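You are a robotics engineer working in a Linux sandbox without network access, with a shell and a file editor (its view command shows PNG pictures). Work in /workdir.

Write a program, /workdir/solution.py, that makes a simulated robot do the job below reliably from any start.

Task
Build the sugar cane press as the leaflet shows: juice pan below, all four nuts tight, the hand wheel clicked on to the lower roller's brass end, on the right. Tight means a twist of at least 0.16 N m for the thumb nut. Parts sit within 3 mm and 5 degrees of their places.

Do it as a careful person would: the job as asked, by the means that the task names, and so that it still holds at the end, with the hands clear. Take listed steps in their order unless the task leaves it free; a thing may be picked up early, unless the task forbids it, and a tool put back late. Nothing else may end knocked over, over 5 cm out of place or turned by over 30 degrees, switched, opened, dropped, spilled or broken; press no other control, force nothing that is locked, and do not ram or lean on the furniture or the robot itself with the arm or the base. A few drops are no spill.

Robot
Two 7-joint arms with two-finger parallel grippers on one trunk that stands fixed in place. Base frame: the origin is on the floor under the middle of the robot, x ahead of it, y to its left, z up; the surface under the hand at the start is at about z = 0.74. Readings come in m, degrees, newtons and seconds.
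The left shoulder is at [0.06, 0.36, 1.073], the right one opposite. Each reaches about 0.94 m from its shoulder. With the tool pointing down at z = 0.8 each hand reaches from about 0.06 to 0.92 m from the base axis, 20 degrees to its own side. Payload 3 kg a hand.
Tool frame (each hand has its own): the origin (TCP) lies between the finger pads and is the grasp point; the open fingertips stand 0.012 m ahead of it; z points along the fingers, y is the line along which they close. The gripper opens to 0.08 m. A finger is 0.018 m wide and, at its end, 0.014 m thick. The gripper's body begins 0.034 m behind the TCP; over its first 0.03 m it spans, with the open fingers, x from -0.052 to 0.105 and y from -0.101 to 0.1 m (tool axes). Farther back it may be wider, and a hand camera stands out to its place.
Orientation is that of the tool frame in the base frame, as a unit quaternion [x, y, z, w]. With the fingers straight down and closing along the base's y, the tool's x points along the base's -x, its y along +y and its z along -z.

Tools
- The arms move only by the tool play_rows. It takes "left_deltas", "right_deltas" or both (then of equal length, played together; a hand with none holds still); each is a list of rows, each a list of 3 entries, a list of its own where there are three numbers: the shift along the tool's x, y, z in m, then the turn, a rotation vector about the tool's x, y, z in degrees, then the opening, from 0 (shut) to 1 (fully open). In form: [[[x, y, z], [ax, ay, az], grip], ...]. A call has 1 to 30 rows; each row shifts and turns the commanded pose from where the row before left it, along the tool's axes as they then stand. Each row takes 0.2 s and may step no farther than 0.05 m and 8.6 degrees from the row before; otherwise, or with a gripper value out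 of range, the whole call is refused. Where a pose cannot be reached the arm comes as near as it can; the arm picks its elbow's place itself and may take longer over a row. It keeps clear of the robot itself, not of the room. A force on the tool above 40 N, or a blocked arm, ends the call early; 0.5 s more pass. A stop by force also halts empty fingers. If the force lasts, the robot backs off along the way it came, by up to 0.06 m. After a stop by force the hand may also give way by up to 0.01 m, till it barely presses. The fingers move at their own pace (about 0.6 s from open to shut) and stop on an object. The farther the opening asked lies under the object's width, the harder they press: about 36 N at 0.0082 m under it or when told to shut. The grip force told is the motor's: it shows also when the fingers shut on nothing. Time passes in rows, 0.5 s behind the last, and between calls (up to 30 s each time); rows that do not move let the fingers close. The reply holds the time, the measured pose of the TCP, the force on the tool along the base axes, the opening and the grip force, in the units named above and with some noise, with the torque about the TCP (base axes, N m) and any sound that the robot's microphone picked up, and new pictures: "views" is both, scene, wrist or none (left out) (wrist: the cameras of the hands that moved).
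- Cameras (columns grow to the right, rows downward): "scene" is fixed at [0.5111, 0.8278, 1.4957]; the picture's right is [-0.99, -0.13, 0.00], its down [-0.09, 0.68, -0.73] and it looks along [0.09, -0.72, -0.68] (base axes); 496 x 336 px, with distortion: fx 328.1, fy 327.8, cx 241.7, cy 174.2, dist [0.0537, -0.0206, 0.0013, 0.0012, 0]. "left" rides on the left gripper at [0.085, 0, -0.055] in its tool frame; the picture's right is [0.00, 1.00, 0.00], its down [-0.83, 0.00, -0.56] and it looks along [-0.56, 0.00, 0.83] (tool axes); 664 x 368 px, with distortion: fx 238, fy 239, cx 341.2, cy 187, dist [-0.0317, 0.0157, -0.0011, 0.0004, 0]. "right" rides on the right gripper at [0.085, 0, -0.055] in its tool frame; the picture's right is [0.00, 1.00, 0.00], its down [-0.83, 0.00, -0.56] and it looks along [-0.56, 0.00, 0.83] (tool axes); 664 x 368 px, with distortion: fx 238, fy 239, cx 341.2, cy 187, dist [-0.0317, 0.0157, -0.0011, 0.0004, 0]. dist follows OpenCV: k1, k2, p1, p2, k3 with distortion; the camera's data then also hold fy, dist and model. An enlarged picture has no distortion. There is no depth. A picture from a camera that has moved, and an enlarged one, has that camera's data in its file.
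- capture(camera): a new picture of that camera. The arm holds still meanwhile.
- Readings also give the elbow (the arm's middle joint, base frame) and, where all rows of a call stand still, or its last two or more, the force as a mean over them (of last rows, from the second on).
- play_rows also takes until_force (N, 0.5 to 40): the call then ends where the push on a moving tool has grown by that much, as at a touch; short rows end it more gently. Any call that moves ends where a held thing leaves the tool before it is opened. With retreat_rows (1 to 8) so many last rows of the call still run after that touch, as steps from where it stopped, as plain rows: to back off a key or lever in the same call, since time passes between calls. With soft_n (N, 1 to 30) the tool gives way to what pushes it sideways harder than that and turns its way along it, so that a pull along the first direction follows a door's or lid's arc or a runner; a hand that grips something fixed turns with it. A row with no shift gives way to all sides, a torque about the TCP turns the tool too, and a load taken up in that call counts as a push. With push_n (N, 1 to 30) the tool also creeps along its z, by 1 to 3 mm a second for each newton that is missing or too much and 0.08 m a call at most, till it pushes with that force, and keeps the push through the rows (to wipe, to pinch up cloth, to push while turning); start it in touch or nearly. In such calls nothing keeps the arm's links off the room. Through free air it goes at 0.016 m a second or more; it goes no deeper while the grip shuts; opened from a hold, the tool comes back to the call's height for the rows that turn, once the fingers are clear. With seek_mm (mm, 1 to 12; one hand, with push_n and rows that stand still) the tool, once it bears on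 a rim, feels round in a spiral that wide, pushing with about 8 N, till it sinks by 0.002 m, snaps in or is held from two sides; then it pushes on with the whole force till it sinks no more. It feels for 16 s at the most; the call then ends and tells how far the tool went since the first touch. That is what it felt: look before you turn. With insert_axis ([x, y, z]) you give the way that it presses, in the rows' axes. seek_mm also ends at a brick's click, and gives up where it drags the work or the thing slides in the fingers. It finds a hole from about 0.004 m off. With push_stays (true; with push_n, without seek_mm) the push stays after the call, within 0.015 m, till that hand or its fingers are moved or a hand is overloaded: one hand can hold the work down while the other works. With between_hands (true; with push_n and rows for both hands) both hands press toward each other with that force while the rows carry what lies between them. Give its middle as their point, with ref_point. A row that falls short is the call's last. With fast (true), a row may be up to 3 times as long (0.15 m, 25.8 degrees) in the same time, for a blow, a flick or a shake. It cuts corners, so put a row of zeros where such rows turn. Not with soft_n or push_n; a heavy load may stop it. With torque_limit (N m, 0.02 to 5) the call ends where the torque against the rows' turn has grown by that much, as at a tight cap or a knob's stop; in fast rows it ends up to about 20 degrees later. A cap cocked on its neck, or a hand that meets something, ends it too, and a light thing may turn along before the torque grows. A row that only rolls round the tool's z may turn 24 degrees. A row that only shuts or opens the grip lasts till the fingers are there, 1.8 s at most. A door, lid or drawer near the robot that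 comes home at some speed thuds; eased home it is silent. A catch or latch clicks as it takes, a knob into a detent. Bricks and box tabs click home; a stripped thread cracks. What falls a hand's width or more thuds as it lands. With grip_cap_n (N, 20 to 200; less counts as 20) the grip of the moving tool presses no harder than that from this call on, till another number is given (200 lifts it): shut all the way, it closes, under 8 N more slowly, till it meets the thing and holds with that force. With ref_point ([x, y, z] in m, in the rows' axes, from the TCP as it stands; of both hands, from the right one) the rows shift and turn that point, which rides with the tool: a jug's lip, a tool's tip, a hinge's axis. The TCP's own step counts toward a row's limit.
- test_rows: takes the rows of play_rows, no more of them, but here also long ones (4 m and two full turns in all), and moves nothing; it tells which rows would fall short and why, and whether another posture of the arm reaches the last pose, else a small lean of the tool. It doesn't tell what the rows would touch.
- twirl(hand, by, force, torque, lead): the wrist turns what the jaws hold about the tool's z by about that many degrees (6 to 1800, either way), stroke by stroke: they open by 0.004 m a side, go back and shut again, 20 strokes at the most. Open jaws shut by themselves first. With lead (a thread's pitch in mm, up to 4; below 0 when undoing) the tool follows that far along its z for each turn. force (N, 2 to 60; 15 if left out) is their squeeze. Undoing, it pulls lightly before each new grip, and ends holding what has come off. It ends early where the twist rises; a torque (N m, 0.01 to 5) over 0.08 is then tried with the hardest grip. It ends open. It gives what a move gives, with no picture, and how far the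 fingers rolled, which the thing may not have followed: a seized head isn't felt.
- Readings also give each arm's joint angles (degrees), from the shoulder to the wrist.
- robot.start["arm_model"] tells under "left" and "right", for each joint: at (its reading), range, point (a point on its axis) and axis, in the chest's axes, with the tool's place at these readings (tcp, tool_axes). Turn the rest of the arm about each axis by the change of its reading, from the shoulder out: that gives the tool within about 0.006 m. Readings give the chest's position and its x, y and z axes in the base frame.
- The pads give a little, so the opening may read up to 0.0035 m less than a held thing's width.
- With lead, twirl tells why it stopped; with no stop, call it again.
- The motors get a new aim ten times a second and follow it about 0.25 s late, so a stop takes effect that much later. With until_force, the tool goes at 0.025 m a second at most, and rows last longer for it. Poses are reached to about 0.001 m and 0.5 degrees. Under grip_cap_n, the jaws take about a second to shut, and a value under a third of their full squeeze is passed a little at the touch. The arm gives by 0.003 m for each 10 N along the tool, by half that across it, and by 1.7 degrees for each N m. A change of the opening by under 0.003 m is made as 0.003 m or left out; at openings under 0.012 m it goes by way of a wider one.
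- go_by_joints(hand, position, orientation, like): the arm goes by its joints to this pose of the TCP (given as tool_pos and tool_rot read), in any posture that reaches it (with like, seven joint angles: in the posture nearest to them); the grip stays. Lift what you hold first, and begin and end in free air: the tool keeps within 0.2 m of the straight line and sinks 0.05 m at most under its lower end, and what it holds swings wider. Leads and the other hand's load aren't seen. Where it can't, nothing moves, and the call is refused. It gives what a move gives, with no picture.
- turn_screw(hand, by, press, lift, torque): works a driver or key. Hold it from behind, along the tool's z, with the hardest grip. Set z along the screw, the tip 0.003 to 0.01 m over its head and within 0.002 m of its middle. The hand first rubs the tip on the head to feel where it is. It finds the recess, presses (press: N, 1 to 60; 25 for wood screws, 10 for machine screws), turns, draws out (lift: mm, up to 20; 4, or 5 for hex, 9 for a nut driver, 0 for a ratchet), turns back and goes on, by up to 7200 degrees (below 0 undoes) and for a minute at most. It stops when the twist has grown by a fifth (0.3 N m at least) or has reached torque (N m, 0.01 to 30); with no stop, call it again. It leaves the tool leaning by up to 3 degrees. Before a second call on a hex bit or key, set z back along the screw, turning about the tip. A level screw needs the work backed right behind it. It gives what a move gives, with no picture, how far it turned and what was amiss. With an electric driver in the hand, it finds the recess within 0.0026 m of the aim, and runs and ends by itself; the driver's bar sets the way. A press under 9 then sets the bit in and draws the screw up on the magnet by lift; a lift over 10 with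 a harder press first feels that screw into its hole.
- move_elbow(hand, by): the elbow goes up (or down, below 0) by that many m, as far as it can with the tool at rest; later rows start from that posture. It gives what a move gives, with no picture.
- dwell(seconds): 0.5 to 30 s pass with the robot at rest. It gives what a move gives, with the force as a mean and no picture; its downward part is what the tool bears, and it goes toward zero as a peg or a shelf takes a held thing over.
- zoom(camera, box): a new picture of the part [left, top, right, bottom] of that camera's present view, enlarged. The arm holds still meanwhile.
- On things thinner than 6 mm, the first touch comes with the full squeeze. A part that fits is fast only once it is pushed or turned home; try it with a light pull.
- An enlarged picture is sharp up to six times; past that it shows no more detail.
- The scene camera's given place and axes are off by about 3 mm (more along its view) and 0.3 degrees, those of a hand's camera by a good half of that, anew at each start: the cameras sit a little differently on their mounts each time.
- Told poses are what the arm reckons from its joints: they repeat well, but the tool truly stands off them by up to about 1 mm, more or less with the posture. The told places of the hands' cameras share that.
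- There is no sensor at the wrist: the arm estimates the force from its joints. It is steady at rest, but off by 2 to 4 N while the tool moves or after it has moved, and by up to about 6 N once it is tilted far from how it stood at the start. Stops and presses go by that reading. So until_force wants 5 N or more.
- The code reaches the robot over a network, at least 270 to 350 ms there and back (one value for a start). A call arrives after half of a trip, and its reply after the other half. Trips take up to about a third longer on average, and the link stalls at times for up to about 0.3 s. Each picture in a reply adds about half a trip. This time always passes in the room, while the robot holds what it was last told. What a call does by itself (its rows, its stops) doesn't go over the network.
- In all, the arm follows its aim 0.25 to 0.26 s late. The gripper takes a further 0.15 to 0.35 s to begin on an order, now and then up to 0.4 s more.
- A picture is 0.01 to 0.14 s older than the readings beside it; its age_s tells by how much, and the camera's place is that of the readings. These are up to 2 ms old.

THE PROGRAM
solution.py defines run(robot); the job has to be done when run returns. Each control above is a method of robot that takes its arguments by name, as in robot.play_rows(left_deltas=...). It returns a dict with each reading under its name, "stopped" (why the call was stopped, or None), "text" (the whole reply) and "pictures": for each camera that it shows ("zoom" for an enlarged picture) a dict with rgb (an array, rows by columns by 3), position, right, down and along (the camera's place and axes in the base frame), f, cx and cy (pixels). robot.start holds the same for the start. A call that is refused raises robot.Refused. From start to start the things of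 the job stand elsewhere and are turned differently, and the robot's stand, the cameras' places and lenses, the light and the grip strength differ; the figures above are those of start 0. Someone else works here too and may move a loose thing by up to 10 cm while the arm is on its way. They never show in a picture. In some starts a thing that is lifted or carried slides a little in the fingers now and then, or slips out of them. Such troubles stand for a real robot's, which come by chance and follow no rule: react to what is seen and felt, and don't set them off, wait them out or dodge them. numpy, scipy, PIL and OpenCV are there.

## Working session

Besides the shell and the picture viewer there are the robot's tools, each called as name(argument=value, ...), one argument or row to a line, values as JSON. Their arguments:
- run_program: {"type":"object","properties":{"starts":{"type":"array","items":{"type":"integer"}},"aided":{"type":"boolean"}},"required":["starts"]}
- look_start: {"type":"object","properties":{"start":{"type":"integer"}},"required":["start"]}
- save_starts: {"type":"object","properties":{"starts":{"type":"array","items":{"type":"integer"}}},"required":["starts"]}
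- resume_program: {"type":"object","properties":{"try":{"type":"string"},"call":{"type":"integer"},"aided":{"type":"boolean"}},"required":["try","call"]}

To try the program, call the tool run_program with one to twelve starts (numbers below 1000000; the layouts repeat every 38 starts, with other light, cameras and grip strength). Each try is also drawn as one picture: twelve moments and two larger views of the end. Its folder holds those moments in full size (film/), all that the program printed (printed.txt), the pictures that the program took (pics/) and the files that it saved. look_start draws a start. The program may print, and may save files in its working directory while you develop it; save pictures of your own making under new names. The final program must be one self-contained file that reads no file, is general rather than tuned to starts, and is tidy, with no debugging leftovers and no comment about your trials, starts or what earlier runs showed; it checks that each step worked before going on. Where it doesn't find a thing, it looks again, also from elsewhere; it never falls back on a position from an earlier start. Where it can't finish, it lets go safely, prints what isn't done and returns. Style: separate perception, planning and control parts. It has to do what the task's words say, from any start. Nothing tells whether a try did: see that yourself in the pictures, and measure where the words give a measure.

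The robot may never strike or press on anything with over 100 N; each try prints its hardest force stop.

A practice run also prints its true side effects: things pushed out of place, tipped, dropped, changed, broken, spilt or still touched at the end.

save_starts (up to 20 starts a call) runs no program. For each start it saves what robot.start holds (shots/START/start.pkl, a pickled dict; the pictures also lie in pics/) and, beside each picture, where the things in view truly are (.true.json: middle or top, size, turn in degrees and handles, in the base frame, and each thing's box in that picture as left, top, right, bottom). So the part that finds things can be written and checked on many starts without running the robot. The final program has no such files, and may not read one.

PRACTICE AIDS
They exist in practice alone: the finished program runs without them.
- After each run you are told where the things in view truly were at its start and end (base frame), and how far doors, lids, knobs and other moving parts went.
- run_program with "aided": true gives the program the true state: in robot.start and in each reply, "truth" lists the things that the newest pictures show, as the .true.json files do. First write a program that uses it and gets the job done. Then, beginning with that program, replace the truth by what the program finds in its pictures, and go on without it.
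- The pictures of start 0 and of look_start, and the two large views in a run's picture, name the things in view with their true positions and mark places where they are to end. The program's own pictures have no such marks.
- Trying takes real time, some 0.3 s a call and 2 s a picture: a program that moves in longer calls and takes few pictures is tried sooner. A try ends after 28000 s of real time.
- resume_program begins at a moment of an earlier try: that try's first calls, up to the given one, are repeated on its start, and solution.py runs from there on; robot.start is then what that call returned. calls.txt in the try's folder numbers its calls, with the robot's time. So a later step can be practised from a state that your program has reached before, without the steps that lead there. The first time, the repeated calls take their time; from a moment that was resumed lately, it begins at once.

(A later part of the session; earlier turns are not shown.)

run_program(
  starts=[0,9,21],
)

```text
start 0: the program crashed; ended at 150 s after 77 calls; force stops 0; side effects: none; picture: runs/011_start0/film.png
truly, at the start (base frame, m): juice pan middle [0.738, -0.286, 0.755], turned 87.0 degrees; bottom bearing middle [0.53, 0.339, 0.751], turned 8.0 degrees; bottom bearing middle [0.607, 0.463, 0.751], turned 43.0 degrees; spacer bearing middle [0.548, 0.247, 0.765], turned 96.0 degrees; spacer bearing middle [0.611, 0.352, 0.765], turned 100.0 degrees; clamp bearing middle [0.539, 0.15, 0.756], turned 153.0 degrees; clamp bearing middle [0.558, -0.095, 0.756], turned 110.0 degrees; drive roller middle [0.734, 0.241, 0.77], turned 157.0 degrees; plain roller middle [0.812, 0.221, 0.77], turned 157.0 degrees; thumb nut middle [0.514, -0.03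, 0.748], turned 162.0 degrees; thumb nut middle [0.663, -0.112, 0.748], turned -61.0 degrees; thumb nut middle [0.559, -0.201, 0.748], turned 154.0 degrees; thumb nut middle [0.664, -0.178, 0.748], turned -177.0 degrees; hand wheel middle [0.799, -0.146, 0.805], turned 105.0 degrees; roller rest middle [0.774, 0.238, 0.748], turned -113.0 degrees; wheel holder middle [0.798, -0.142, 0.757], turned -75.0 degrees
truly, at the end (base frame, m): juice pan middle [0.708, 0.043, 0.767], turned 90.0 degrees; bottom bearing middle [0.708, -0.022, 0.821], turned 90.0 degrees; bottom bearing middle [0.607, 0.463, 0.751], turned 43.0 degrees; spacer bearing middle [0.548, 0.247, 0.765], turned 96.0 degrees; spacer bearing middle [0.611, 0.352, 0.765], turned 100.0 degrees; clamp bearing middle [0.539, 0.15, 0.756], turned 153.0 degrees; clamp bearing middle [0.558, -0.095, 0.756], turned 110.0 degrees; drive roller middle [0.734, 0.241, 0.77], turned 157.0 degrees; plain roller middle [0.812, 0.221, 0.77], turned 157.0 degrees; thumb nut middle [0.514, -0.03, 0.748], turned 162.0 degrees; thumb nut middle [0.663, -0.112, 0.748], turned -61.0 degrees; thumb nut middle [0.559, -0.201, 0.748], turned 154.0 degrees; thumb nut middle [0.664, -0.178, 0.748], turned -177.0 degrees; hand wheel middle [0.799, -0.146, 0.805], turned 105.0 degrees; wheel holder middle [0.798, -0.142, 0.757], turned -75.0 degrees; roller rest middle [0.774, 0.238, 0.748], turned -113.0 degrees
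Trying again: no free way for the left hand.
Traceback (most recent call last):
  File "solution.py", line 1629, in run
    for seat in HANDLING[kind].seats: job.install(kind,seat)
                                      ~~~~~~~~~~~^^^^^^^^^^^
  File "solution.py", line 1603, in g
    r = f(*a, **k)
  File "solution.py", line 1537, in install
    hand = self.take(transfer)
  File "solution.py", line 1603, in g
    r = f(*a, **k)
  File "solution.py", line 1438, in take
    self.go(hand, moved(transfer.take.tool, Z * HOVER))
    ~~~~~~~^^^^^^^^^^^^^^^^^^^^^^^^^^^^^^^^^^^^^^^^^^^^
  File "solution.py", line 1330, in go
    raise Trouble(f"no free way for the {hand.side} hand")
<run_path>.Trouble: no free way for the left hand

start 9: the program crashed; ended at 107 s after 57 calls; force stops 0; side effects: none; picture: runs/011_start9/film.png
truly, at the start (base frame, m): juice pan middle [0.674, -0.274, 0.755], turned 47.0 degrees; bottom bearing middle [0.784, 0.233, 0.751], turned 113.0 degrees; bottom bearing middle [0.482, 0.506, 0.751], turned -18.0 degrees; spacer bearing middle [0.526, 0.16, 0.765], turned -94.0 degrees; spacer bearing middle [0.455, 0.268, 0.765], turned -134.0 degrees; clamp bearing middle [0.786, 0.018, 0.756], turned -6.0 degrees; clamp bearing middle [0.496, 0.039, 0.756], turned -102.0 degrees; drive roller middle [0.671, 0.365, 0.77], turned 180.0 degrees; plain roller middle [0.751, 0.377, 0.77], turned 180.0 degrees; thumb nut middle [0.492, -0.013, 0.748], turned -84.0 degrees; thumb nut middle [0.444, 0.093, 0.748], turned -55.0 degrees; thumb nut middle [0.441, -0.12, 0.748], turned -1.0 degrees; thumb nut middle [0.443, -0.187, 0.748], turned 46.0 degrees; hand wheel middle [0.607, -0.081, 0.805], turned 64.0 degrees;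 wheel holder middle [0.609, -0.077, 0.757], turned -116.0 degrees
truly, at the end (base frame, m): juice pan middle [0.657, 0.093, 0.767], turned 90.0 degrees; bottom bearing middle [0.784, 0.233, 0.751], turned 113.0 degrees; bottom bearing middle [0.482, 0.506, 0.751], turned -18.0 degrees; spacer bearing middle [0.526, 0.16, 0.765], turned -94.0 degrees; spacer bearing middle [0.455, 0.268, 0.765], turned -134.0 degrees; clamp bearing middle [0.786, 0.018, 0.756], turned -6.0 degrees; clamp bearing middle [0.496, 0.039, 0.756], turned -102.0 degrees; drive roller middle [0.671, 0.365, 0.77], turned 180.0 degrees; plain roller middle [0.751, 0.377, 0.77], turned 180.0 degrees; thumb nut middle [0.492, -0.013, 0.748], turned -84.0 degrees; thumb nut middle [0.444, 0.093, 0.748], turned -55.0 degrees; thumb nut middle [0.441, -0.12, 0.748], turned -1.0 degrees; thumb nut middle [0.443, -0.187, 0.748], turned 46.0 degrees; hand wheel middle [0.607, -0.081, 0.805], turned 64.0 degrees; wheel holder middle [0.609, -0.077, 0.757], turned -116.0 degrees; roller rest middle [0.709, 0.378, 0.748], turned -90.0 degrees
Trying again: there is no way to get a bottom bearing to its seat.
Traceback (most recent call last):
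  File "solution.py", line 1629, in run
    for seat in HANDLING[kind].seats: job.install(kind,seat)
                                      ~~~~~~~~~~~^^^^^^^^^^^
  File "solution.py", line 1603, in g
    r = f(*a, **k)
  File "solution.py", line 1542, in install
    raise Trouble(f"there is no way to get a {kind.name} to its seat")
<run_path>.Trouble: there is no way to get a bottom bearing to its seat

start 21: the program crashed; ended at 202 s after 104 calls; force stops 0; side effects: none; picture: runs/011_start21/film.png
truly, at the start (base frame, m): juice pan middle [0.625, -0.252, 0.755], turned 60.0 degrees; bottom bearing middle [0.554, 0.533, 0.751], turned -132.0 degrees; bottom bearing middle [0.486, 0.375, 0.751], turned 132.0 degrees; spacer bearing middle [0.495, 0.272, 0.765], turned 14.0 degrees; spacer bearing middle [0.438, 0.098, 0.765], turned -175.0 degrees; clamp bearing middle [0.499, -0.031, 0.756], turned 82.0 degrees; clamp bearing middle [0.769, 0.235, 0.756], turned 22.0 degrees; drive roller middle [0.632, 0.364, 0.77], turned -176.0 degrees; plain roller middle [0.711, 0.384, 0.77], turned -176.0 degrees; thumb nut middle [0.705, -0.01, 0.748], turned -167.0 degrees; thumb nut middle [0.59, -0.063, 0.748], turned 71.0 degrees; thumb nut middle [0.566, -0.131, 0.748], turned 98.0 degrees; thumb nut middle [0.474, -0.199, 0.748], turned 102.0 degrees; hand wheel middle [0.696, -0.104, 0.805], turned 107.0 degrees; wheel holder middle [0.695, -0.1, 0.757], turned -73.0 degrees
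truly, at the end (base frame, m): juice pan middle [0.657, 0.14, 0.767], turned 90.0 degrees; bottom bearing middle [0.554, 0.533, 0.751], turned -132.0 degrees; bottom bearing middle [0.657, 0.078, 0.821], turned -90.0 degrees; spacer bearing middle [0.495, 0.272, 0.765], turned 14.0 degrees; spacer bearing middle [0.438, 0.098, 0.765], turned -175.0 degrees; clamp bearing middle [0.499, -0.031, 0.756], turned 82.0 degrees; clamp bearing middle [0.769, 0.235, 0.756], turned 22.0 degrees; drive roller middle [0.632, 0.364, 0.77], turned -176.0 degrees; plain roller middle [0.711, 0.384, 0.77], turned -176.0 degrees; thumb nut middle [0.705, -0.01, 0.748], turned -167.0 degrees; thumb nut middle [0.59, -0.063, 0.748], turned 71.0 degrees; thumb nut middle [0.566, -0.131, 0.748], turned 98.0 degrees; thumb nut middle [0.474, -0.199, 0.748], turned 102.0 degrees; hand wheel middle [0.696, -0.104, 0.805], turned 107.0 degrees; wheel holder middle [0.695, -0.1, 0.757], turned -73.0 degrees; leaflet middle [0.926, 0.085, 0.873], turned -94.0 degrees
Trying again: no free way for the left hand.
Traceback (most recent call last):
  File "solution.py", line 1629, in run
    for seat in HANDLING[kind].seats: job.install(kind,seat)
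                                      ~~~~~~~~~~~^^^^^^^^^^^
  File "solution.py", line 1603, in g
    r = f(*a, **k)
  File "solution.py", line 1537, in install
    hand = self.take(transfer)
  File "solution.py", line 1603, in g
    r = f(*a, **k)
  File "solution.py", line 1438, in take
    self.go(hand, moved(transfer.take.tool, Z * HOVER))
    ~~~~~~~^^^^^^^^^^^^^^^^^^^^^^^^^^^^^^^^^^^^^^^^^^^^
  File "solution.py", line 1330, in go
    raise Trouble(f"no free way for the {hand.side} hand")
<run_path>.Trouble: no free way for the left hand
```

```bash
cd /workdir; wc -l src/*.py dev/*.py; cat dev/build.sh
```

```text
    97 src/a_geometry.py
   196 src/b_parts.py
   449 src/c_perception.py
   446 src/d_planning.py
   117 src/e_control.py
   241 src/f_job.py
    18 dev/cal_frame.py
    43 dev/cal_parts.py
    29 dev/colstat.py
    19 dev/dt.py
    80 dev/eng0.py
    78 dev/hooks.py
    20 dev/layouts.py
  1546 dev/lib.py
    10 dev/mont.py
    51 dev/probe_lib.py
    20 dev/t_det.py
    34 dev/t_lens.py
    40 dev/t_plan.py
    24 dev/t_plan2.py
    26 dev/t_why.py
    24 dev/vt.py
  3608 total
#!/bin/bash
# build.sh [extra dev file]: src -> solution.py
cd /workdir; cat src/[a-z]_*.py > dev/lib.py; cat src/[a-z]_*.py "$@" > solution.py
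```

```bash
cd /workdir; cat src/a_geometry.py src/b_parts.py
```

```text
"""Builds the sugar cane press in the order of its leaflet.

Parts of this file: geometry, perception, planning, control and the job itself.
Lengths are in metres and angles in degrees; a pose is a 4 x 4 matrix.
"""
import itertools
from dataclasses import dataclass

import cv2
import numpy as np
from scipy.optimize import least_squares
from scipy.spatial import cKDTree
from scipy.spatial.transform import Rotation

# ============================================================================
# Geometry
# ============================================================================

X, Y, Z = np.eye(3)


def shift(x=0.0, y=0.0, z=0.0):
    pose = np.eye(4)
    pose[:3, 3] = x, y, z
    return pose


def turn(axis, degrees=1.0):
    pose = np.eye(4)
    pose[:3, :3] = cv2.Rodrigues(np.radians(degrees) * np.asarray(axis, float))[0]
    return pose


def placed(pose, position):
    """The same orientation at another position."""
    pose = pose.copy()
    pose[:3, 3] = position
    return pose


def moved(pose, step):
    """The same orientation after a step in the base frame."""
    return placed(pose, pose[:3, 3] + step)


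def inverse(pose):
    result = np.eye(4)
    result[:3, :3] = pose[:3, :3].T
    result[:3, 3] = -pose[:3, :3].T @ pose[:3, 3]
    return result


def carry(pose, points):
    return np.asarray(points, float) @ pose[:3, :3].T + pose[:3, 3]


def rotation_vector(matrix):
    return Rotation.from_matrix(matrix[:3, :3]).as_rotvec(degrees=True)


def angle_between(a, b):
    return np.degrees(np.arctan2(np.linalg.norm(np.cross(a, b)), np.dot(a, b)))


def distance(a, b):
    return np.linalg.norm(a[:3, 3] - b[:3, 3])


def swing(a, b):
    """The angle between two orientations."""
    return np.degrees(np.arccos(np.clip((np.sum(a[:3, :3] * b[:3, :3]) - 1) / 2, -1, 1)))


def blend(a, b, part):
    """The pose that lies that part of the way from a to b."""
    return placed(a @ turn(rotation_vector(inverse(a) @ b), part), a[:3, 3] + (b[:3, 3] - a[:3, 3]) * part)


def bearing_of(vector):
    return np.degrees(np.arctan2(vector[1], vector[0]))


def wrap(degrees):
    return (degrees + 180.0) % 360.0 - 180.0


def box(x, y, z):
    """Corners of a box, given its two limits on each axis."""
    return np.array(list(itertools.product(x, y, z)), float)


def lathe(axis, profile, centre=(0, 0, 0), sides=32):
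    """Corners of a convex round solid; profile lists (place on the axis, radius)."""
    u, v = np.roll(axis, 1), np.roll(axis, 2)
    angles = np.linspace(0, 2 * np.pi, sides, endpoint=False)
    circle = np.outer(np.cos(angles), u) + np.outer(np.sin(angles), v)
    return np.vstack([centre + axis * at + radius * circle for at, radius in profile])


# ============================================================================
# The press and its parts
#
# Axes of the frame and of every seated part: x away from the robot, y to the
# left along the rollers, z up. The frame's origin lies on the table.
# ============================================================================

TABLE = 0.74
PLATE_TOP = 0.012
PEDESTAL_TOP = 0.070
STUD_TOP = 0.187
STUD_X, STUD_Y, STUD_RADIUS = 0.030, 0.062, 0.004
BOTTOM_HEIGHT, SPACER_HEIGHT, CLAMP_HEIGHT = 0.022, 0.050, 0.032
LOWER_AXIS = PEDESTAL_TOP + BOTTOM_HEIGHT
UPPER_AXIS = LOWER_AXIS + SPACER_HEIGHT
CLAMP_TOP = UPPER_AXIS + CLAMP_HEIGHT
NUT_HEIGHT, NUT_RADIUS = 0.017, 0.0136
ROLLER_RADIUS, SHOULDER, BRASS_END = 0.022, 0.082, 0.102
RIM, RIM_TUBE, HUB_FACE, CAP_FACE = 0.053, 0.0065, 0.0135, 0.0165
PAN_X, PAN_Y, PAN_HEIGHT = 0.075, 0.049, 0.030
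LEAFLET_WIDTH, LEAFLET_DEPTH, LEAFLET_HEIGHT = 0.42, 0.155, 0.265
SIDES = (-1, 1)


@dataclass(eq=False)
class Kind:
    """A sort of part: what a camera sees of it, and the room that it takes."""
    name: str
    count: int
    shade: str          # the colour by which it is searched for
    solids: list        # (corners of a convex piece, its colour)
    balls: np.ndarray   # rows of x, y, z, radius that cover its surface
    rests: list         # poses in which it can lie on the table, the usual ones first
    period: float       # turn about the vertical after which it looks the same
    size: float         # its narrow side as seen from above


@dataclass(eq=False)
class Thing:
    kind: Kind
    pose: np.ndarray
    sureness: float = 1.0
    seated: bool = False

    @property
    def position(self):
        return self.pose[:3, 3]

    def balls(self):
        return carry_balls(self.pose, self.kind.balls)


def carry_balls(pose, balls):
    return np.column_stack([carry(pose, balls[:, :3]), balls[:, 3]])


def rod(start, end, radius, gap=0.004):
    count = int(np.linalg.norm(np.subtract(end, start)) / gap) + 2
    return np.column_stack([np.linspace(start, end, count), np.full(count, radius)])


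def shell(x, y, z, gap=0.005):
    """Balls of no size over the faces of a box."""
    ticks = [np.linspace(low, high, int(abs(high - low) / gap) + 2) for low, high in (x, y, z)]
    grid = np.array(list(itertools.product(*ticks)))
    outer = np.isin(grid[:, 0], x) | np.isin(grid[:, 1], y) | np.isin(grid[:, 2], z)
    return np.column_stack([grid[outer], np.zeros(outer.sum())])


def stud_tip(x, y):
    profile = [(STUD_TOP - 0.013, 0.0041), (STUD_TOP - 0.001, 0.0041), (STUD_TOP, 0.0033)]
    return lathe(Z, profile, (x, y, 0), 16)


def make_frame():
    plate = (-0.088, 0.088), (-0.085, 0.085), (0, PLATE_TOP)
    solids, balls = [(box(*plate), "green")], [shell(*plate, gap=0.012)]
    for side in SIDES:
        pedestal = (-0.045, 0.045), (side * 0.052, side * 0.072), (PLATE_TOP, PEDESTAL_TOP)
        lug = (-0.012, 0.012), (side * 0.085, side * 0.107), (0, 0.005)
        solids += [(box(*pedestal), "green"), (box(*lug), "green")]
        balls += [shell(*pedestal), shell(*lug)]
        for end in SIDES:
            x, y = end * STUD_X, side * STUD_Y
            solids.append((stud_tip(x, y), "grey"))
            balls.append(rod((x, y, PEDESTAL_TOP), (x, y, STUD_TOP - 0.003), STUD_RADIUS))
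    return Kind("frame", 1, "green", solids, np.vstack(balls), [np.eye(4)], 180, 0.17)


def make_bearing(name, height, shade, notched_below, notched_above):
    top, across = height / 2, (-0.01, 0.01)
    waist = (-top + 0.007 * notched_below, top - 0.007 * notched_above)
    solids = [(box((end * 0.009, end * 0.042), across, (-top, top)), shade) for end in SIDES]
    solids.append((box((-0.009, 0.009), across, waist), shade))
    solids += [(lathe(Z, [(top, 0.00475)], (end * STUD_X, 0, 0), 24), "hole") for end in SIDES]
    balls = shell((-0.042, 0.042), across, (-top, top))
    return Kind(name, 2, shade, solids, balls, [shift(z=top)], 180, 0.02)


def make_roller(name, driven):
    """Polished flanks mirror the table, so the grey part is slimmer than the roller."""
    right = SHOULDER if driven else 0.076
    solids = [(lathe(Y, [(-0.0495, 0.0185), (0.0495, 0.0185)], sides=16), "grey"),
              (lathe(Y, [(-right, 0.0065), (0.076, 0.0065)], sides=16), "grey")]
    balls = [rod((0, -0.072, 0), (0, 0.072, 0), 0.008)]
    for angle in range(0, 360, 20):
        balls.append(carry_balls(turn(Y, angle), rod((0, -0.05, ROLLER_RADIUS), (0, 0.05, ROLLER_RADIUS), 0, 0.007)))
    if driven:
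        profile = [(-SHOULDER, 0.0055), (0.002 - BRASS_END, 0.0055), (-BRASS_END, 0.004)]
        solids.append((lathe(Y, profile, sides=16), "brass"))
        balls.append(rod((0, -0.076, 0), (0, 0.005 - BRASS_END, 0), 0.007))
    rests = [shift(z=0.030), shift(z=ROLLER_RADIUS)]
    return Kind(name, 1, "grey", solids, np.vstack(balls), rests, 180, 0.037)


def make_nut():
    top = NUT_HEIGHT / 2
    solids = [(lathe(Z, [(0.006 - top, NUT_RADIUS), (top - 0.001, NUT_RADIUS), (top, 0.0128)]), "brass"),
              (lathe(Z, [(-top, 0.009), (0.006 - top, 0.009)], sides=16), "brass"),
              (lathe(Z, [(top, 0.00425)], sides=24), "hole")]
    rim = lathe(Z, [(-0.003, 0.014), (top, 0.014), (top, 0.007), (-top, 0.009)], sides=16)
    return Kind("thumb nut", 4, "brass", solids, np.column_stack([rim, np.zeros(len(rim))]),
                [shift(z=top)], 0, 0.027)


def make_wheel():
    section = lathe(X, [(0, RIM_TUBE)], (0, 0, RIM), 12)
    solids = [(np.vstack([carry(turn(Y, angle), section), carry(turn(Y, angle + 12), section)]), "red")
              for angle in range(0, 360, 12)]
    solids.append((lathe(Y, [(-0.012, 0.0125), (HUB_FACE, 0.0125)], sides=24), "red"))
    solids.append((lathe(Y, [(-0.012, 0.008), (-CAP_FACE, 0.008)], sides=24), "brass"))
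    rim, web = lathe(Y, [(0, RIM)], sides=72), lathe(Y, [(0, 0.025), (0, 0.038)], sides=24)
    balls = np.vstack([np.column_stack([rim, np.full(len(rim), RIM_TUBE)]),
                       np.column_stack([web, np.full(len(web), 0.004)]),
                       rod((0, -0.004, 0), (0, 0.002, 0), 0.0135)])
    return Kind("hand wheel", 1, "red", solids, balls, [shift(z=0.065)], 180, 0.013)


def make_pan():
    top = PAN_HEIGHT / 2
    mouth = np.vstack([lathe(Z, [(top, 0.01)], (end * (PAN_X - 0.01), side * (PAN_Y - 0.01), 0), 16)
                       for end in SIDES for side in SIDES])
    balls = shell((-PAN_X, PAN_X), (-PAN_Y, PAN_Y), (-top, top))
    rim = (np.abs(balls[:, 0]) == PAN_X) | (np.abs(balls[:, 1]) == PAN_Y)
    return Kind("juice pan", 1, "grey", [(mouth, "grey")], balls[rim | (balls[:, 2] == -top)],
                [shift(z=top)], 180, 0.098)


def make_leaflet():
    half = LEAFLET_WIDTH / 2
    corners = np.array([(x, y, z) for x, z in ((0, 0), (LEAFLET_DEPTH, LEAFLET_HEIGHT)) for y in (-half, half)])
    lines = [rod((0, y, 0), (LEAFLET_DEPTH, y, LEAFLET_HEIGHT), 0.004, 0.015) for y in np.linspace(-half, half, 29)]
    stand = [rod((0.19, y, 0), (0.19, y, 0.2), 0.01, 0.02) for y in (-half, half)]
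    return Kind("leaflet", 1, "grey", [(corners, "grey")], np.vstack(lines + stand), [np.eye(4)], 360, 0.2)


FRAME = make_frame()
LEAFLET = make_leaflet()
PAN = make_pan()
BOTTOM = make_bearing("bottom bearing", BOTTOM_HEIGHT, "white", False, True)
SPACER = make_bearing("spacer bearing", SPACER_HEIGHT, "blue", True, True)
CLAMP = make_bearing("clamp bearing", CLAMP_HEIGHT, "black", True, False)
DRIVE_ROLLER = make_roller("drive roller", True)
PLAIN_ROLLER = make_roller("plain roller", False)
NUT = make_nut()
WHEEL = make_wheel()
BEARINGS = (BOTTOM, SPACER, CLAMP)
ROLLERS = (DRIVE_ROLLER, PLAIN_ROLLER)
LOOSE_KINDS = (PAN, WHEEL, *ROLLERS, *BEARINGS, NUT)

# What a part stands in at the start, in the part's own axes.
STANDS = {WHEEL: shell((-0.05, 0.05), (-0.035, 0.035), (-0.065, -0.031), gap=0.008),
          **dict.fromkeys(ROLLERS, shell((-0.03, 0.03), (-0.062, 0.062), (-0.030, -0.014), gap=0.008))}

# The hand, in tool axes: the camera's mount, and boxes and rods round what can touch.
CAMERA = shift(0.085, 0, -0.055) @ turn(Y, -34.29) @ turn(Z, 90)
HAND_BOXES = [
    ((-0.021, 0.021), (-0.103, 0.103), (-0.060, -0.034)),
    ((-0.029, 0.029), (-0.103, 0.103), (-0.150, -0.060)),
    ((-0.047, 0.047), (-0.047, 0.047), (-0.150, -0.100)),
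    ((0.0, 0.092), (-0.030, 0.030), (-0.150, -0.108)),
    ((-0.053, -0.025), (-0.045, 0.045), (-0.086, -0.044)),
]
HAND_RODS = [
    ((0.093, -0.002, -0.067), (0.093, 0.002, -0.067), 0.019),
    ((0.084, 0, -0.073), (0.030, 0, -0.094), 0.0065),
    ((0, 0, -0.160), (0, 0, -0.240), 0.052),
]


def finger_boxes(opening):
    steps = (0.0095, 0.0145, (-0.010, 0.012)), (0.011, 0.021, (-0.017, -0.010)), (0.012, 0.027, (-0.034, -0.017))
    return [((-wide, wide), tuple(sorted((side * opening / 2, side * (opening / 2 + thick)))), along)
            for side in SIDES for wide, thick, along in steps]
```

```bash
cd /workdir; cat src/d_planning.py
```

```text
# ============================================================================
# Planning
# ============================================================================

TRAVEL_MARGIN = 0.010   # room kept round the hand on its way
WORK_MARGIN = 0.003     # room kept round it where it takes or seats a part
HOVER = 0.075           # height from which a part is looked at and taken


def pointing(heading, tilt=0.0):
    """The tool pointing down. At heading 180 its camera is on the far side, and a tilt leans it back."""
    return turn(Z, heading) @ turn(Y, tilt + 180)


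def lean_and_heading(pose):
    """Splits an orientation into a lean from straight down (a rotation vector) and a heading."""
    axis = np.cross(-Z, pose[:3, 2])
    lean = axis / (np.linalg.norm(axis) + 1e-12) * angle_between(-Z, pose[:3, 2])
    return lean, bearing_of(-(turn(lean, -1) @ pose)[:3, 0])


def glide(start, end, long_way=False, stride=0.04, sweep=8.0):
    """Poses along the straight line from start to end, two to a stride; start is left out."""
    (first_lean, first_heading), (last_lean, last_heading) = lean_and_heading(start), lean_and_heading(end)
    spin = wrap(last_heading - first_heading)
    spin -= 360 * np.sign(spin) * long_way
    count = 2 * int(1 + max(distance(start, end) / stride, np.hypot(spin, np.linalg.norm(last_lean - first_lean)) / sweep))
    return [placed(turn(first_lean + (last_lean - first_lean) * part) @ pointing(first_heading + spin * part),
                   start[:3, 3] + (end[:3, 3] - start[:3, 3]) * part) for part in np.arange(1, count + 1) / count]


# ---- The arms ------------------------------------------------------------------

@dataclass
class Posture:
    joints: np.ndarray
    tool: np.ndarray
    points: np.ndarray   # a point on each joint's axis
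    axes: np.ndarray


class Arm:
    """The joint model of one arm, kept clear of its limits and of a straight elbow."""

    def __init__(self, model, chest):
        self.home = np.array(model["at"])
        self.low, self.high = (np.array(model["range"]) + (8, -8)).T
        self.low[3] = 42
        self.points = carry(chest, model["point"])
        self.axes = np.array(model["axis"]) @ chest[:3, :3].T
        self.tool = shift(*model["tcp"])
        self.tool[:3, :3] = Rotation.from_matrix(np.array(model["tool_axes"]).T).as_matrix()
        self.tool = chest @ self.tool
        self.shoulder = self.points[0]

    def posture(self, joints):
        rotation, offset, points, axes = np.eye(3), np.zeros(3), [], []
        for point, axis, angle in zip(self.points, self.axes, np.radians(joints - self.home)):
            points.append(rotation @ point + offset)
            axes.append(rotation @ axis)
            rotation = rotation @ cv2.Rodrigues(axis * angle)[0]
            offset = points[-1] - rotation @ point
        tool = shift(*offset)
        tool[:3, :3] = rotation
        return Posture(joints, tool @ self.tool, np.array(points), np.array(axes))

    def reach(self, pose, joints, rounds=8):
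        """The posture near these joints that puts the tool at the pose, or None."""
        for _ in range(rounds):
            posture = self.posture(joints)
            miss = np.concatenate([pose[:3, 3] - posture.tool[:3, 3],
                                   0.3 * cv2.Rodrigues(pose[:3, :3] @ posture.tool[:3, :3].T)[0][:, 0]])
            if np.linalg.norm(miss) < 0.0006:
                return posture if np.all((joints > self.low) & (joints < self.high)) else None
            effect = np.vstack([np.cross(posture.axes, posture.tool[:3, 3] - posture.points).T, 0.3 * posture.axes.T])
            step = np.degrees(effect.T @ np.linalg.solve(effect @ effect.T + 2e-5 * np.eye(6), miss))
            joints = joints + step * min(1.0, 15 / np.abs(step).max())
            joints[3] = max(joints[3], self.low[3] - 5)
        return None

    def reach_afresh(self, pose):
        """The same from an easy posture, turned toward the pose."""
        joints = np.array([bearing_of(pose[:3, 3] - self.shoulder) * self.axes[0, 2], 15, 0, 100, 0, 65, -45])
        easy = self.posture(joints)
        spin = wrap(lean_and_heading(pose)[1] - lean_and_heading(easy.tool)[1]) * np.sign(easy.axes[6, 2])
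        joints[6] = np.clip(joints[6] + spin, self.low[6], self.high[6])
        return self.reach(pose, joints, rounds=25)

    def strain(self, posture):
        """Grows as the posture nears a joint's limit or the wrist lies straight."""
        slack = np.minimum(posture.joints - self.low, self.high - posture.joints)
        return float(np.sum(np.clip(1 - slack / 25, 0, 1)) + np.clip(1 - abs(posture.joints[5]) / 25, 0, 1))


# ---- What is in the way --------------------------------------------------------

def box_gap(balls, limits):
    """The least distance from the balls to any of the boxes."""
    limits = np.asarray(limits)
    outside = np.maximum(np.maximum(limits[..., 0] - balls[:, None, :3], balls[:, None, :3] - limits[..., 1]), 0)
    return (np.sqrt((outside ** 2).sum(axis=2)).min(axis=1) - balls[:, 3]).min(initial=1.0)


def rod_gap(balls, start, end, radius):
    line, offsets = np.subtract(end, start), balls[:, :3] - start
    along = np.clip(offsets @ line / (line @ line), 0, 1)
    return (np.linalg.norm(offsets - along[:, None] * line, axis=1) - balls[:, 3]).min(initial=1.0) - radius


@dataclass
class Load:
    """A part in the fingers."""
    kind: Kind
    pose: np.ndarray   # in tool axes


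class Room:
    """Measures the gaps between a hand and the things, the table and the wall."""

    def __init__(self, balls, wall):
        self.balls, self.wall = balls, wall
        self.tree = cKDTree(balls[:, :3])

    def near(self, pose, centre, radius):
        """The balls round a point, in the axes of the pose."""
        return carry_balls(inverse(pose), self.balls[self.tree.query_ball_point(carry(pose, centre), radius)])

    def hand_gap(self, tool, opening):
        fingers = finger_boxes(opening)
        balls = self.near(tool, (0, 0, -0.11), 0.20)
        body, tips = (carry(tool, np.vstack([box(*limits) for limits in boxes])) for boxes in (HAND_BOXES, fingers))
        return min(box_gap(balls, HAND_BOXES + fingers), *(rod_gap(balls, *limits) for limits in HAND_RODS),
                   body[:, 2].min() - TABLE, (tips[:, 2].min() - TABLE) * 2.5, self.wall - body[:, 0].max())

    def wrist_gap(self, posture):
        elbow, wrist, flange = posture.points[3], posture.points[4], carry(posture.tool, (0, 0, -0.207))
        motor = 0.045 * posture.axes[5]
        rods = (wrist, flange, 0.056), (wrist - motor, wrist + motor, 0.056), (wrist, elbow, 0.075)
        balls = self.near(np.eye(4), wrist, 0.3)
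        return min(*(rod_gap(balls, *limits) for limits in rods), wrist[2] - 0.08 - TABLE, self.wall - wrist[0] - 0.07)

    def part_gap(self, kind, pose):
        """The gap round the box that encloses a part; the table is left out."""
        centres, radii = kind.balls[:, :3], kind.balls[:, 3:]
        limits = np.column_stack([(centres - radii).min(axis=0), (centres + radii).max(axis=0)])
        return box_gap(self.near(pose, (0, 0, 0), np.abs(limits).max() * 1.5 + 0.03), [limits])

    def load_gap(self, tool, load):
        pose = tool @ load.pose
        balls = carry_balls(pose, load.kind.balls)
        return min(self.part_gap(load.kind, pose), (balls[:, 2] - balls[:, 3]).min() - TABLE)


def follow(arm, room, joints, poses, opening, margin, load=None):
    """The last posture of a way through the poses, or None where one is blocked or out of reach."""
    for pose in poses[::-1]:
        if room.hand_gap(pose, opening) < margin or (load and room.load_gap(pose, load) < margin):
            return None
    posture = None
    for pose in poses:
        posture = arm.reach(pose, joints)
        if posture is None or np.abs(posture.joints - joints).max() > 20 or room.wrist_gap(posture) < margin:
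            return None
        joints = posture.joints
    return posture


def routes(arm, room, joints, start, end, opening, load=None):
    """Free ways from start to end, the low and direct ones first, each as (poses, last posture)."""
    margin = min(TRAVEL_MARGIN, *(0.7 * room.hand_gap(pose, opening) for pose in (start, end)),
                 *(0.7 * room.load_gap(pose, load) for pose in (start, end) if load))
    goal = arm.reach_afresh(end)
    if goal is None:
        return
    spin = wrap(lean_and_heading(end)[1] - lean_and_heading(start)[1]) * np.sign(goal.axes[6, 2])
    long_way = abs(joints[6] + spin - goal.joints[6]) > 180
    lowest = max(start[2, 3], end[2, 3])
    heights = [None] + [height for height in np.arange(lowest, TABLE + 0.42, 0.035)]
    for height, bow in itertools.product(heights, (0, 0.07, 0.16)):
        first, last = (pose if height is None else moved(pose, Z * (height - pose[2, 3])) for pose in (start, end))
        across = glide(first, last, long_way)
        for index, pose in enumerate(across):
            inward = (arm.shoulder - pose[:3, 3]) * (1, 1, 0)
            pose[:3, 3] += inward / np.linalg.norm(inward) * bow * np.sin(np.pi * (index + 1) / len(across))
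        poses = across if height is None else glide(start, first) + [first] * 2 + across + [last] * 2 + glide(last, end)
        posture = follow(arm, room, joints, poses, opening, margin, load)
        if posture is not None:
            yield poses, posture


HEADINGS = (180, 150, -150, 120, -120, 90, -90, 45, -45, 0)


def viewpoints(point, span, tilts=(24, 10, 38, 0), headings=HEADINGS, above=10):
    """Tool poses from which the camera sees a point from that far, so many degrees above the picture's middle."""
    for tilt, heading in itertools.product(tilts, headings):
        tool = pointing(heading, tilt)
        camera = tool @ CAMERA @ turn(X, above)
        yield placed(tool, point - span * camera[:3, 2] - camera[:3, 3])


# ---- Ways to hold a part, and its places in the press --------------------------

@dataclass
class Handling:
    width: float        # of what the fingers close on
    grips: list         # tool poses, in the part's axes, with which it can be seated
    spare_grips: list   # further ones, good for moving it about on the table
    symmetries: list    # turns of the part that change nothing
    seats: list         # its places, in the frame's axes
    entry: np.ndarray   # from a seat to where the part is lined up with it
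    short: float = 0.0  # how far before its seat the hand may have to let go


def bearing_handling(height, level, depth, short=0.0):
    """Held by one end with the hand leaning back, the studs pass between fingers, body and camera."""
    grips = [shift(-0.034, 0, height / 2 - depth) @ pointing(180, tilt) for tilt in (38, 43)]
    spare = [shift(along, 0, height / 2 - depth) @ pointing(heading, tilt)
             for along in (0, -0.025) for heading in (0, 180) for tilt in (0, 20, -20, 38)]
    seats = [shift(0, side * STUD_Y, level + height / 2) for side in SIDES]
    return Handling(0.020, grips, spare, [np.eye(4), turn(Z, 180)], seats, Z * (STUD_TOP - level + 0.018), short)


def roller_handling(level, ends):
    grips = [shift(0, -side * 0.003, 0.002) @ pointing(side * 90) for side in SIDES]
    spare = [shift(0, along, 0.002) @ pointing(side * 90, tilt)
             for along in (0, -0.025, 0.025) for side in SIDES for tilt in (0, 20, -20)]
    symmetries = [turn(Z, end) @ turn(Y, roll) for end in ends for roll in (0, 10, -10, 20, -20, 32, -32)]
    return Handling(2 * ROLLER_RADIUS, grips, spare, symmetries, [shift(z=level)], Z * (STUD_TOP - level + 0.034))


def pan_handling():
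    pinch = PAN_HEIGHT / 2 - 0.008
    grips = [shift(0.001 - PAN_X, 0, pinch) @ pointing(side * 90) for side in SIDES]
    spare = [shift(along, 0.001 - PAN_Y, pinch) @ pointing(heading, tilt)
             for along in (0, -0.04, 0.04) for heading in (0, 180) for tilt in (0, 20, -20)]
    return Handling(0.002, grips, spare, [np.eye(4), turn(Z, 180)], [shift(z=PLATE_TOP + PAN_HEIGHT / 2)], Z * 0.19)


def nut_handling():
    grip = shift(z=0.0145 - NUT_HEIGHT / 2)
    spare = [shift(z=0.003) @ grip @ pointing(0, tilt) for tilt in (18, -18, 33, -33)]
    seats = [shift(end * STUD_X, side * STUD_Y, CLAMP_TOP + NUT_HEIGHT / 2) for end in SIDES[::-1] for side in SIDES]
    return Handling(2 * NUT_RADIUS, [grip @ pointing(0)], spare, [turn(Z, angle) for angle in range(0, 360, 15)],
                    seats, Z * (STUD_TOP - CLAMP_TOP + 0.022))


def wheel_handling():
    grips = [shift(z=RIM + 0.004) @ pointing(heading) for heading in (180, 0)]
    return Handling(2 * RIM_TUBE, grips, [], [turn(Y, angle) for angle in range(-80, 50, 10)],
                    [shift(0, -SHOULDER - HUB_FACE, LOWER_AXIS)], -Y * 0.032, short=0.004)


HANDLING = {
    PAN: pan_handling(),
    BOTTOM: bearing_handling(BOTTOM_HEIGHT, PEDESTAL_TOP, 0.0045, short=0.010),
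    DRIVE_ROLLER: roller_handling(LOWER_AXIS, (0,)),
    SPACER: bearing_handling(SPACER_HEIGHT, LOWER_AXIS, 0.011),
    PLAIN_ROLLER: roller_handling(UPPER_AXIS, (0, 180)),
    CLAMP: bearing_handling(CLAMP_HEIGHT, UPPER_AXIS, 0.007),
    NUT: nut_handling(),
    WHEEL: wheel_handling(),
}
JAW_ROOM, RELEASE_ROOM = 0.014, 0.006


# ---- Choosing what to do --------------------------------------------------------

class Scene:
    """What is known of the table."""

    def __init__(self):
        self.frame = None
        self.wall = 2.0
        self.fixed = [np.array([[0.0, 0, 0, 0]])]   # balls round all that stays where it is
        self.stands = {}                            # balls round the wheel's holder and the rollers' rest
        self.things = []
        self.ground = np.zeros((0, 3))              # middles of patches of bare table

    def loose(self, kind=None):
        return [thing for thing in self.things if not thing.seated and kind in (None, thing.kind)]

    def room(self, *without):
        parts = [thing.balls() for thing in self.things if thing not in without]
        return Room(np.vstack(self.fixed + list(self.stands.values()) + parts), self.wall)

    def missing(self):
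        return [kind for kind in LOOSE_KINDS if sum(thing.kind is kind for thing in self.things) < kind.count]

    def add(self, finds):
        """Takes in new finds. Of two in one place, or of too many of a kind, the surer ones stay."""
        things = [thing for thing in self.things if thing.seated]
        for thing in sorted(self.loose() + finds, key=lambda thing: -thing.sureness):
            wanted = sum(other.kind is thing.kind for other in things) < thing.kind.count
            if wanted and not any(distance(thing.pose, other.pose) < 0.45 * (thing.kind.size + other.kind.size)
                                  for other in things if not other.seated):
                things.append(thing)
                if thing.kind in STANDS and abs(thing.position[2] - TABLE - thing.kind.rests[0][2, 3]) < 0.002:
                    self.stands[thing.kind] = carry_balls(thing.pose, STANDS[thing.kind])
        self.things = things


@dataclass
class Stance:
    """A hand on a part, with a measure of how awkward that is."""
    cost: float
    part: np.ndarray
    tool: np.ndarray
    outer: Posture   # the arm's posture before it goes in


@dataclass
class Transfer:
    side: str
    thing: Thing
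    take: Stance
    put: Stance

    @property
    def load(self):
        return Load(self.thing.kind, inverse(self.take.tool) @ self.take.part)


def stances(arm, room, handling, pose, grip, opening, entry, short=0.0):
    """The workable ways to have one grip on a part at a pose, the easiest first."""
    found = []
    way_out = [entry * part for part in (short / np.linalg.norm(entry), 0.15, 0.3, 0.6, 1)]
    for symmetry in handling.symmetries:
        tool = pose @ symmetry @ grip
        lean = angle_between(-Z, tool[:3, 2])
        if lean > 75 or tool[1, 3] * np.sign(arm.shoulder[1]) < -0.3:
            continue
        gap = 1.0
        for step in way_out:
            gap = min(gap, room.hand_gap(moved(tool, step), opening)) if gap >= WORK_MARGIN else 0.0
        posture = arm.reach_afresh(tool) if gap >= WORK_MARGIN else None
        outer = posture and arm.reach(moved(tool, entry), posture.joints, rounds=15)
        if outer and min(room.wrist_gap(posture), room.wrist_gap(outer)) > 0.006:
            strain = max(arm.strain(posture), arm.strain(outer))
            found.append(Stance(strain + lean / 40 + 0.006 / gap, pose @ symmetry, tool, outer))
    return sorted(found, key=lambda stance: stance.cost)


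class Planner:
    """Chooses the hand, the grip and, where a part can't go straight to its seat, a detour."""

    def __init__(self, arms, scene):
        self.arms, self.scene = arms, scene
        self.failed = []   # (side, tool pose) of takes that went wrong

    def table_stances(self, side, room, kind, pose, grip):
        handling = HANDLING[kind]
        found = stances(self.arms[side], room, handling, pose, grip, handling.width + JAW_ROOM, Z * HOVER)
        for stance in found:
            stance.cost += sum(2.0 for other, tool in self.failed
                               if other == side and distance(tool, stance.tool) < 0.01 and swing(tool, stance.tool) < 20)
        return sorted(found, key=lambda stance: stance.cost)

    def seat_stances(self, room, kind, seat):
        """The hands and grips that can seat a part, as (side, grip, stances)."""
        handling, found = HANDLING[kind], []
        for side, grip in itertools.product(self.arms, handling.grips):
            puts = stances(self.arms[side], room, handling, self.scene.frame @ seat, grip,
                           handling.width + RELEASE_ROOM, handling.entry, handling.short)
            if puts:
                found.append((side, grip, puts))
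        return found

    def first_workable(self, transfers, busy_side=None):
        """The easiest of the transfers for which there is a way to carry the part."""
        ranked = sorted(transfers, key=lambda option: option.take.cost + option.put.cost + 0.3 * (option.side != busy_side)
                        + abs(option.take.outer.joints[6] - option.put.outer.joints[6]) / 300)
        for transfer in ranked[:6]:
            start, end = transfer.take.outer, transfer.put.outer
            if next(routes(self.arms[transfer.side], self.scene.room(transfer.thing), start.joints, start.tool, end.tool,
                           HANDLING[transfer.thing.kind].width, transfer.load), None):
                return transfer
        return None

    def seating(self, kind, seat, busy_side):
        """A transfer that takes one of the loose parts of a kind straight to the seat, or None."""
        transfers = []
        for thing in self.scene.loose(kind):
            room = self.scene.room(thing)
            for side, grip, puts in self.seat_stances(room, kind, seat):
                takes = self.table_stances(side, room, kind, thing.pose, grip)
                transfers += [Transfer(side, thing, take, put) for take in takes[:3] for put in puts[:3]]
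        return self.first_workable(transfers, busy_side)

    def free_spots(self, thing, near):
        """Poses on bare table, well clear of all else, from which the part can later be taken to a seat."""
        kind, room, bare = thing.kind, self.scene.room(thing), self.scene.room(*self.scene.loose())
        ways = self.seat_stances(bare, kind, HANDLING[kind].seats[0])
        radius = np.linalg.norm(kind.balls[:, :2], axis=1).max()
        ground = cKDTree(self.scene.ground)
        points = self.scene.ground[ground.query_ball_point(self.scene.ground, radius, return_length=True)
                                   > 0.9 * np.pi * (radius / GROUND_STEP) ** 2]
        clearance = cKDTree(room.balls[:, :2]).query(points[:, :2])[0] - radius
        merit = np.minimum(clearance, 0.09) - 0.12 * np.linalg.norm(points - near, axis=1)
        merit[(clearance < 0.02) | (np.linalg.norm(points - self.scene.frame[:3, 3], axis=1) < 0.17 + radius)] = -np.inf
        for _ in range(25):
            if not len(points) or merit.max() == -np.inf:
                return
            point = points[np.argmax(merit)]
            merit[np.linalg.norm(points - point, axis=1) < 0.04] = -np.inf
            for heading in (0, 30, -30, 60, -60, 90) if kind.period else (0,):
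                pose = shift(*point) @ turn(Z, heading) @ kind.rests[-1]
                if any(self.table_stances(side, room, kind, pose, grip) for side, grip, _ in ways):
                    yield pose

    def relay(self, thing):
        """A transfer that takes a part to a free spot, or None."""
        kind, room = thing.kind, self.scene.room(thing)
        takes = [(side, grip, found[0])
                 for side, grip in itertools.product(self.arms, HANDLING[kind].grips + HANDLING[kind].spare_grips)
                 for found in [self.table_stances(side, room, kind, thing.pose, grip)] if found]
        takes = sorted(takes, key=lambda option: option[2].cost)[:8]
        for pose in self.free_spots(thing, thing.position) if takes and kind is not WHEEL else ():
            transfer = self.first_workable([Transfer(side, thing, take, put) for side, grip, take in takes
                                            for put in self.table_stances(side, room, kind, pose, grip)[:1]])
            if transfer:
                return transfer
        return None

    def blockers(self, kind, seat):
        """The loose parts that stand in the way of seating a part of this kind, fewest first."""
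        loose, groups = self.scene.loose(), []
        bare = self.scene.room(*loose)
        handling = HANDLING[kind]
        for thing, (side, grip, puts) in itertools.product(self.scene.loose(kind), self.seat_stances(bare, kind, seat)):
            for stance in self.table_stances(side, bare, kind, thing.pose, grip)[:3] or [puts[0]]:
                groups.append([other for other in loose if other is not thing and any(
                    Room(other.balls(), bare.wall).hand_gap(tool, handling.width + JAW_ROOM) < WORK_MARGIN + 0.002
                    for tool in (stance.tool, puts[0].tool))])
        return list(dict.fromkeys(thing for group in sorted(groups, key=len) for thing in group))

    def detour(self, kind, seat):
        """A transfer that makes seating possible: the part itself goes to a free spot, or what is in its way."""
        movable = [thing for thing in self.scene.loose(kind) if self.seat_stances(self.scene.room(thing), kind, seat)]
        for thing in movable + self.blockers(kind, seat):
            transfer = self.relay(thing)
            if transfer:
                return transfer
        return None
```

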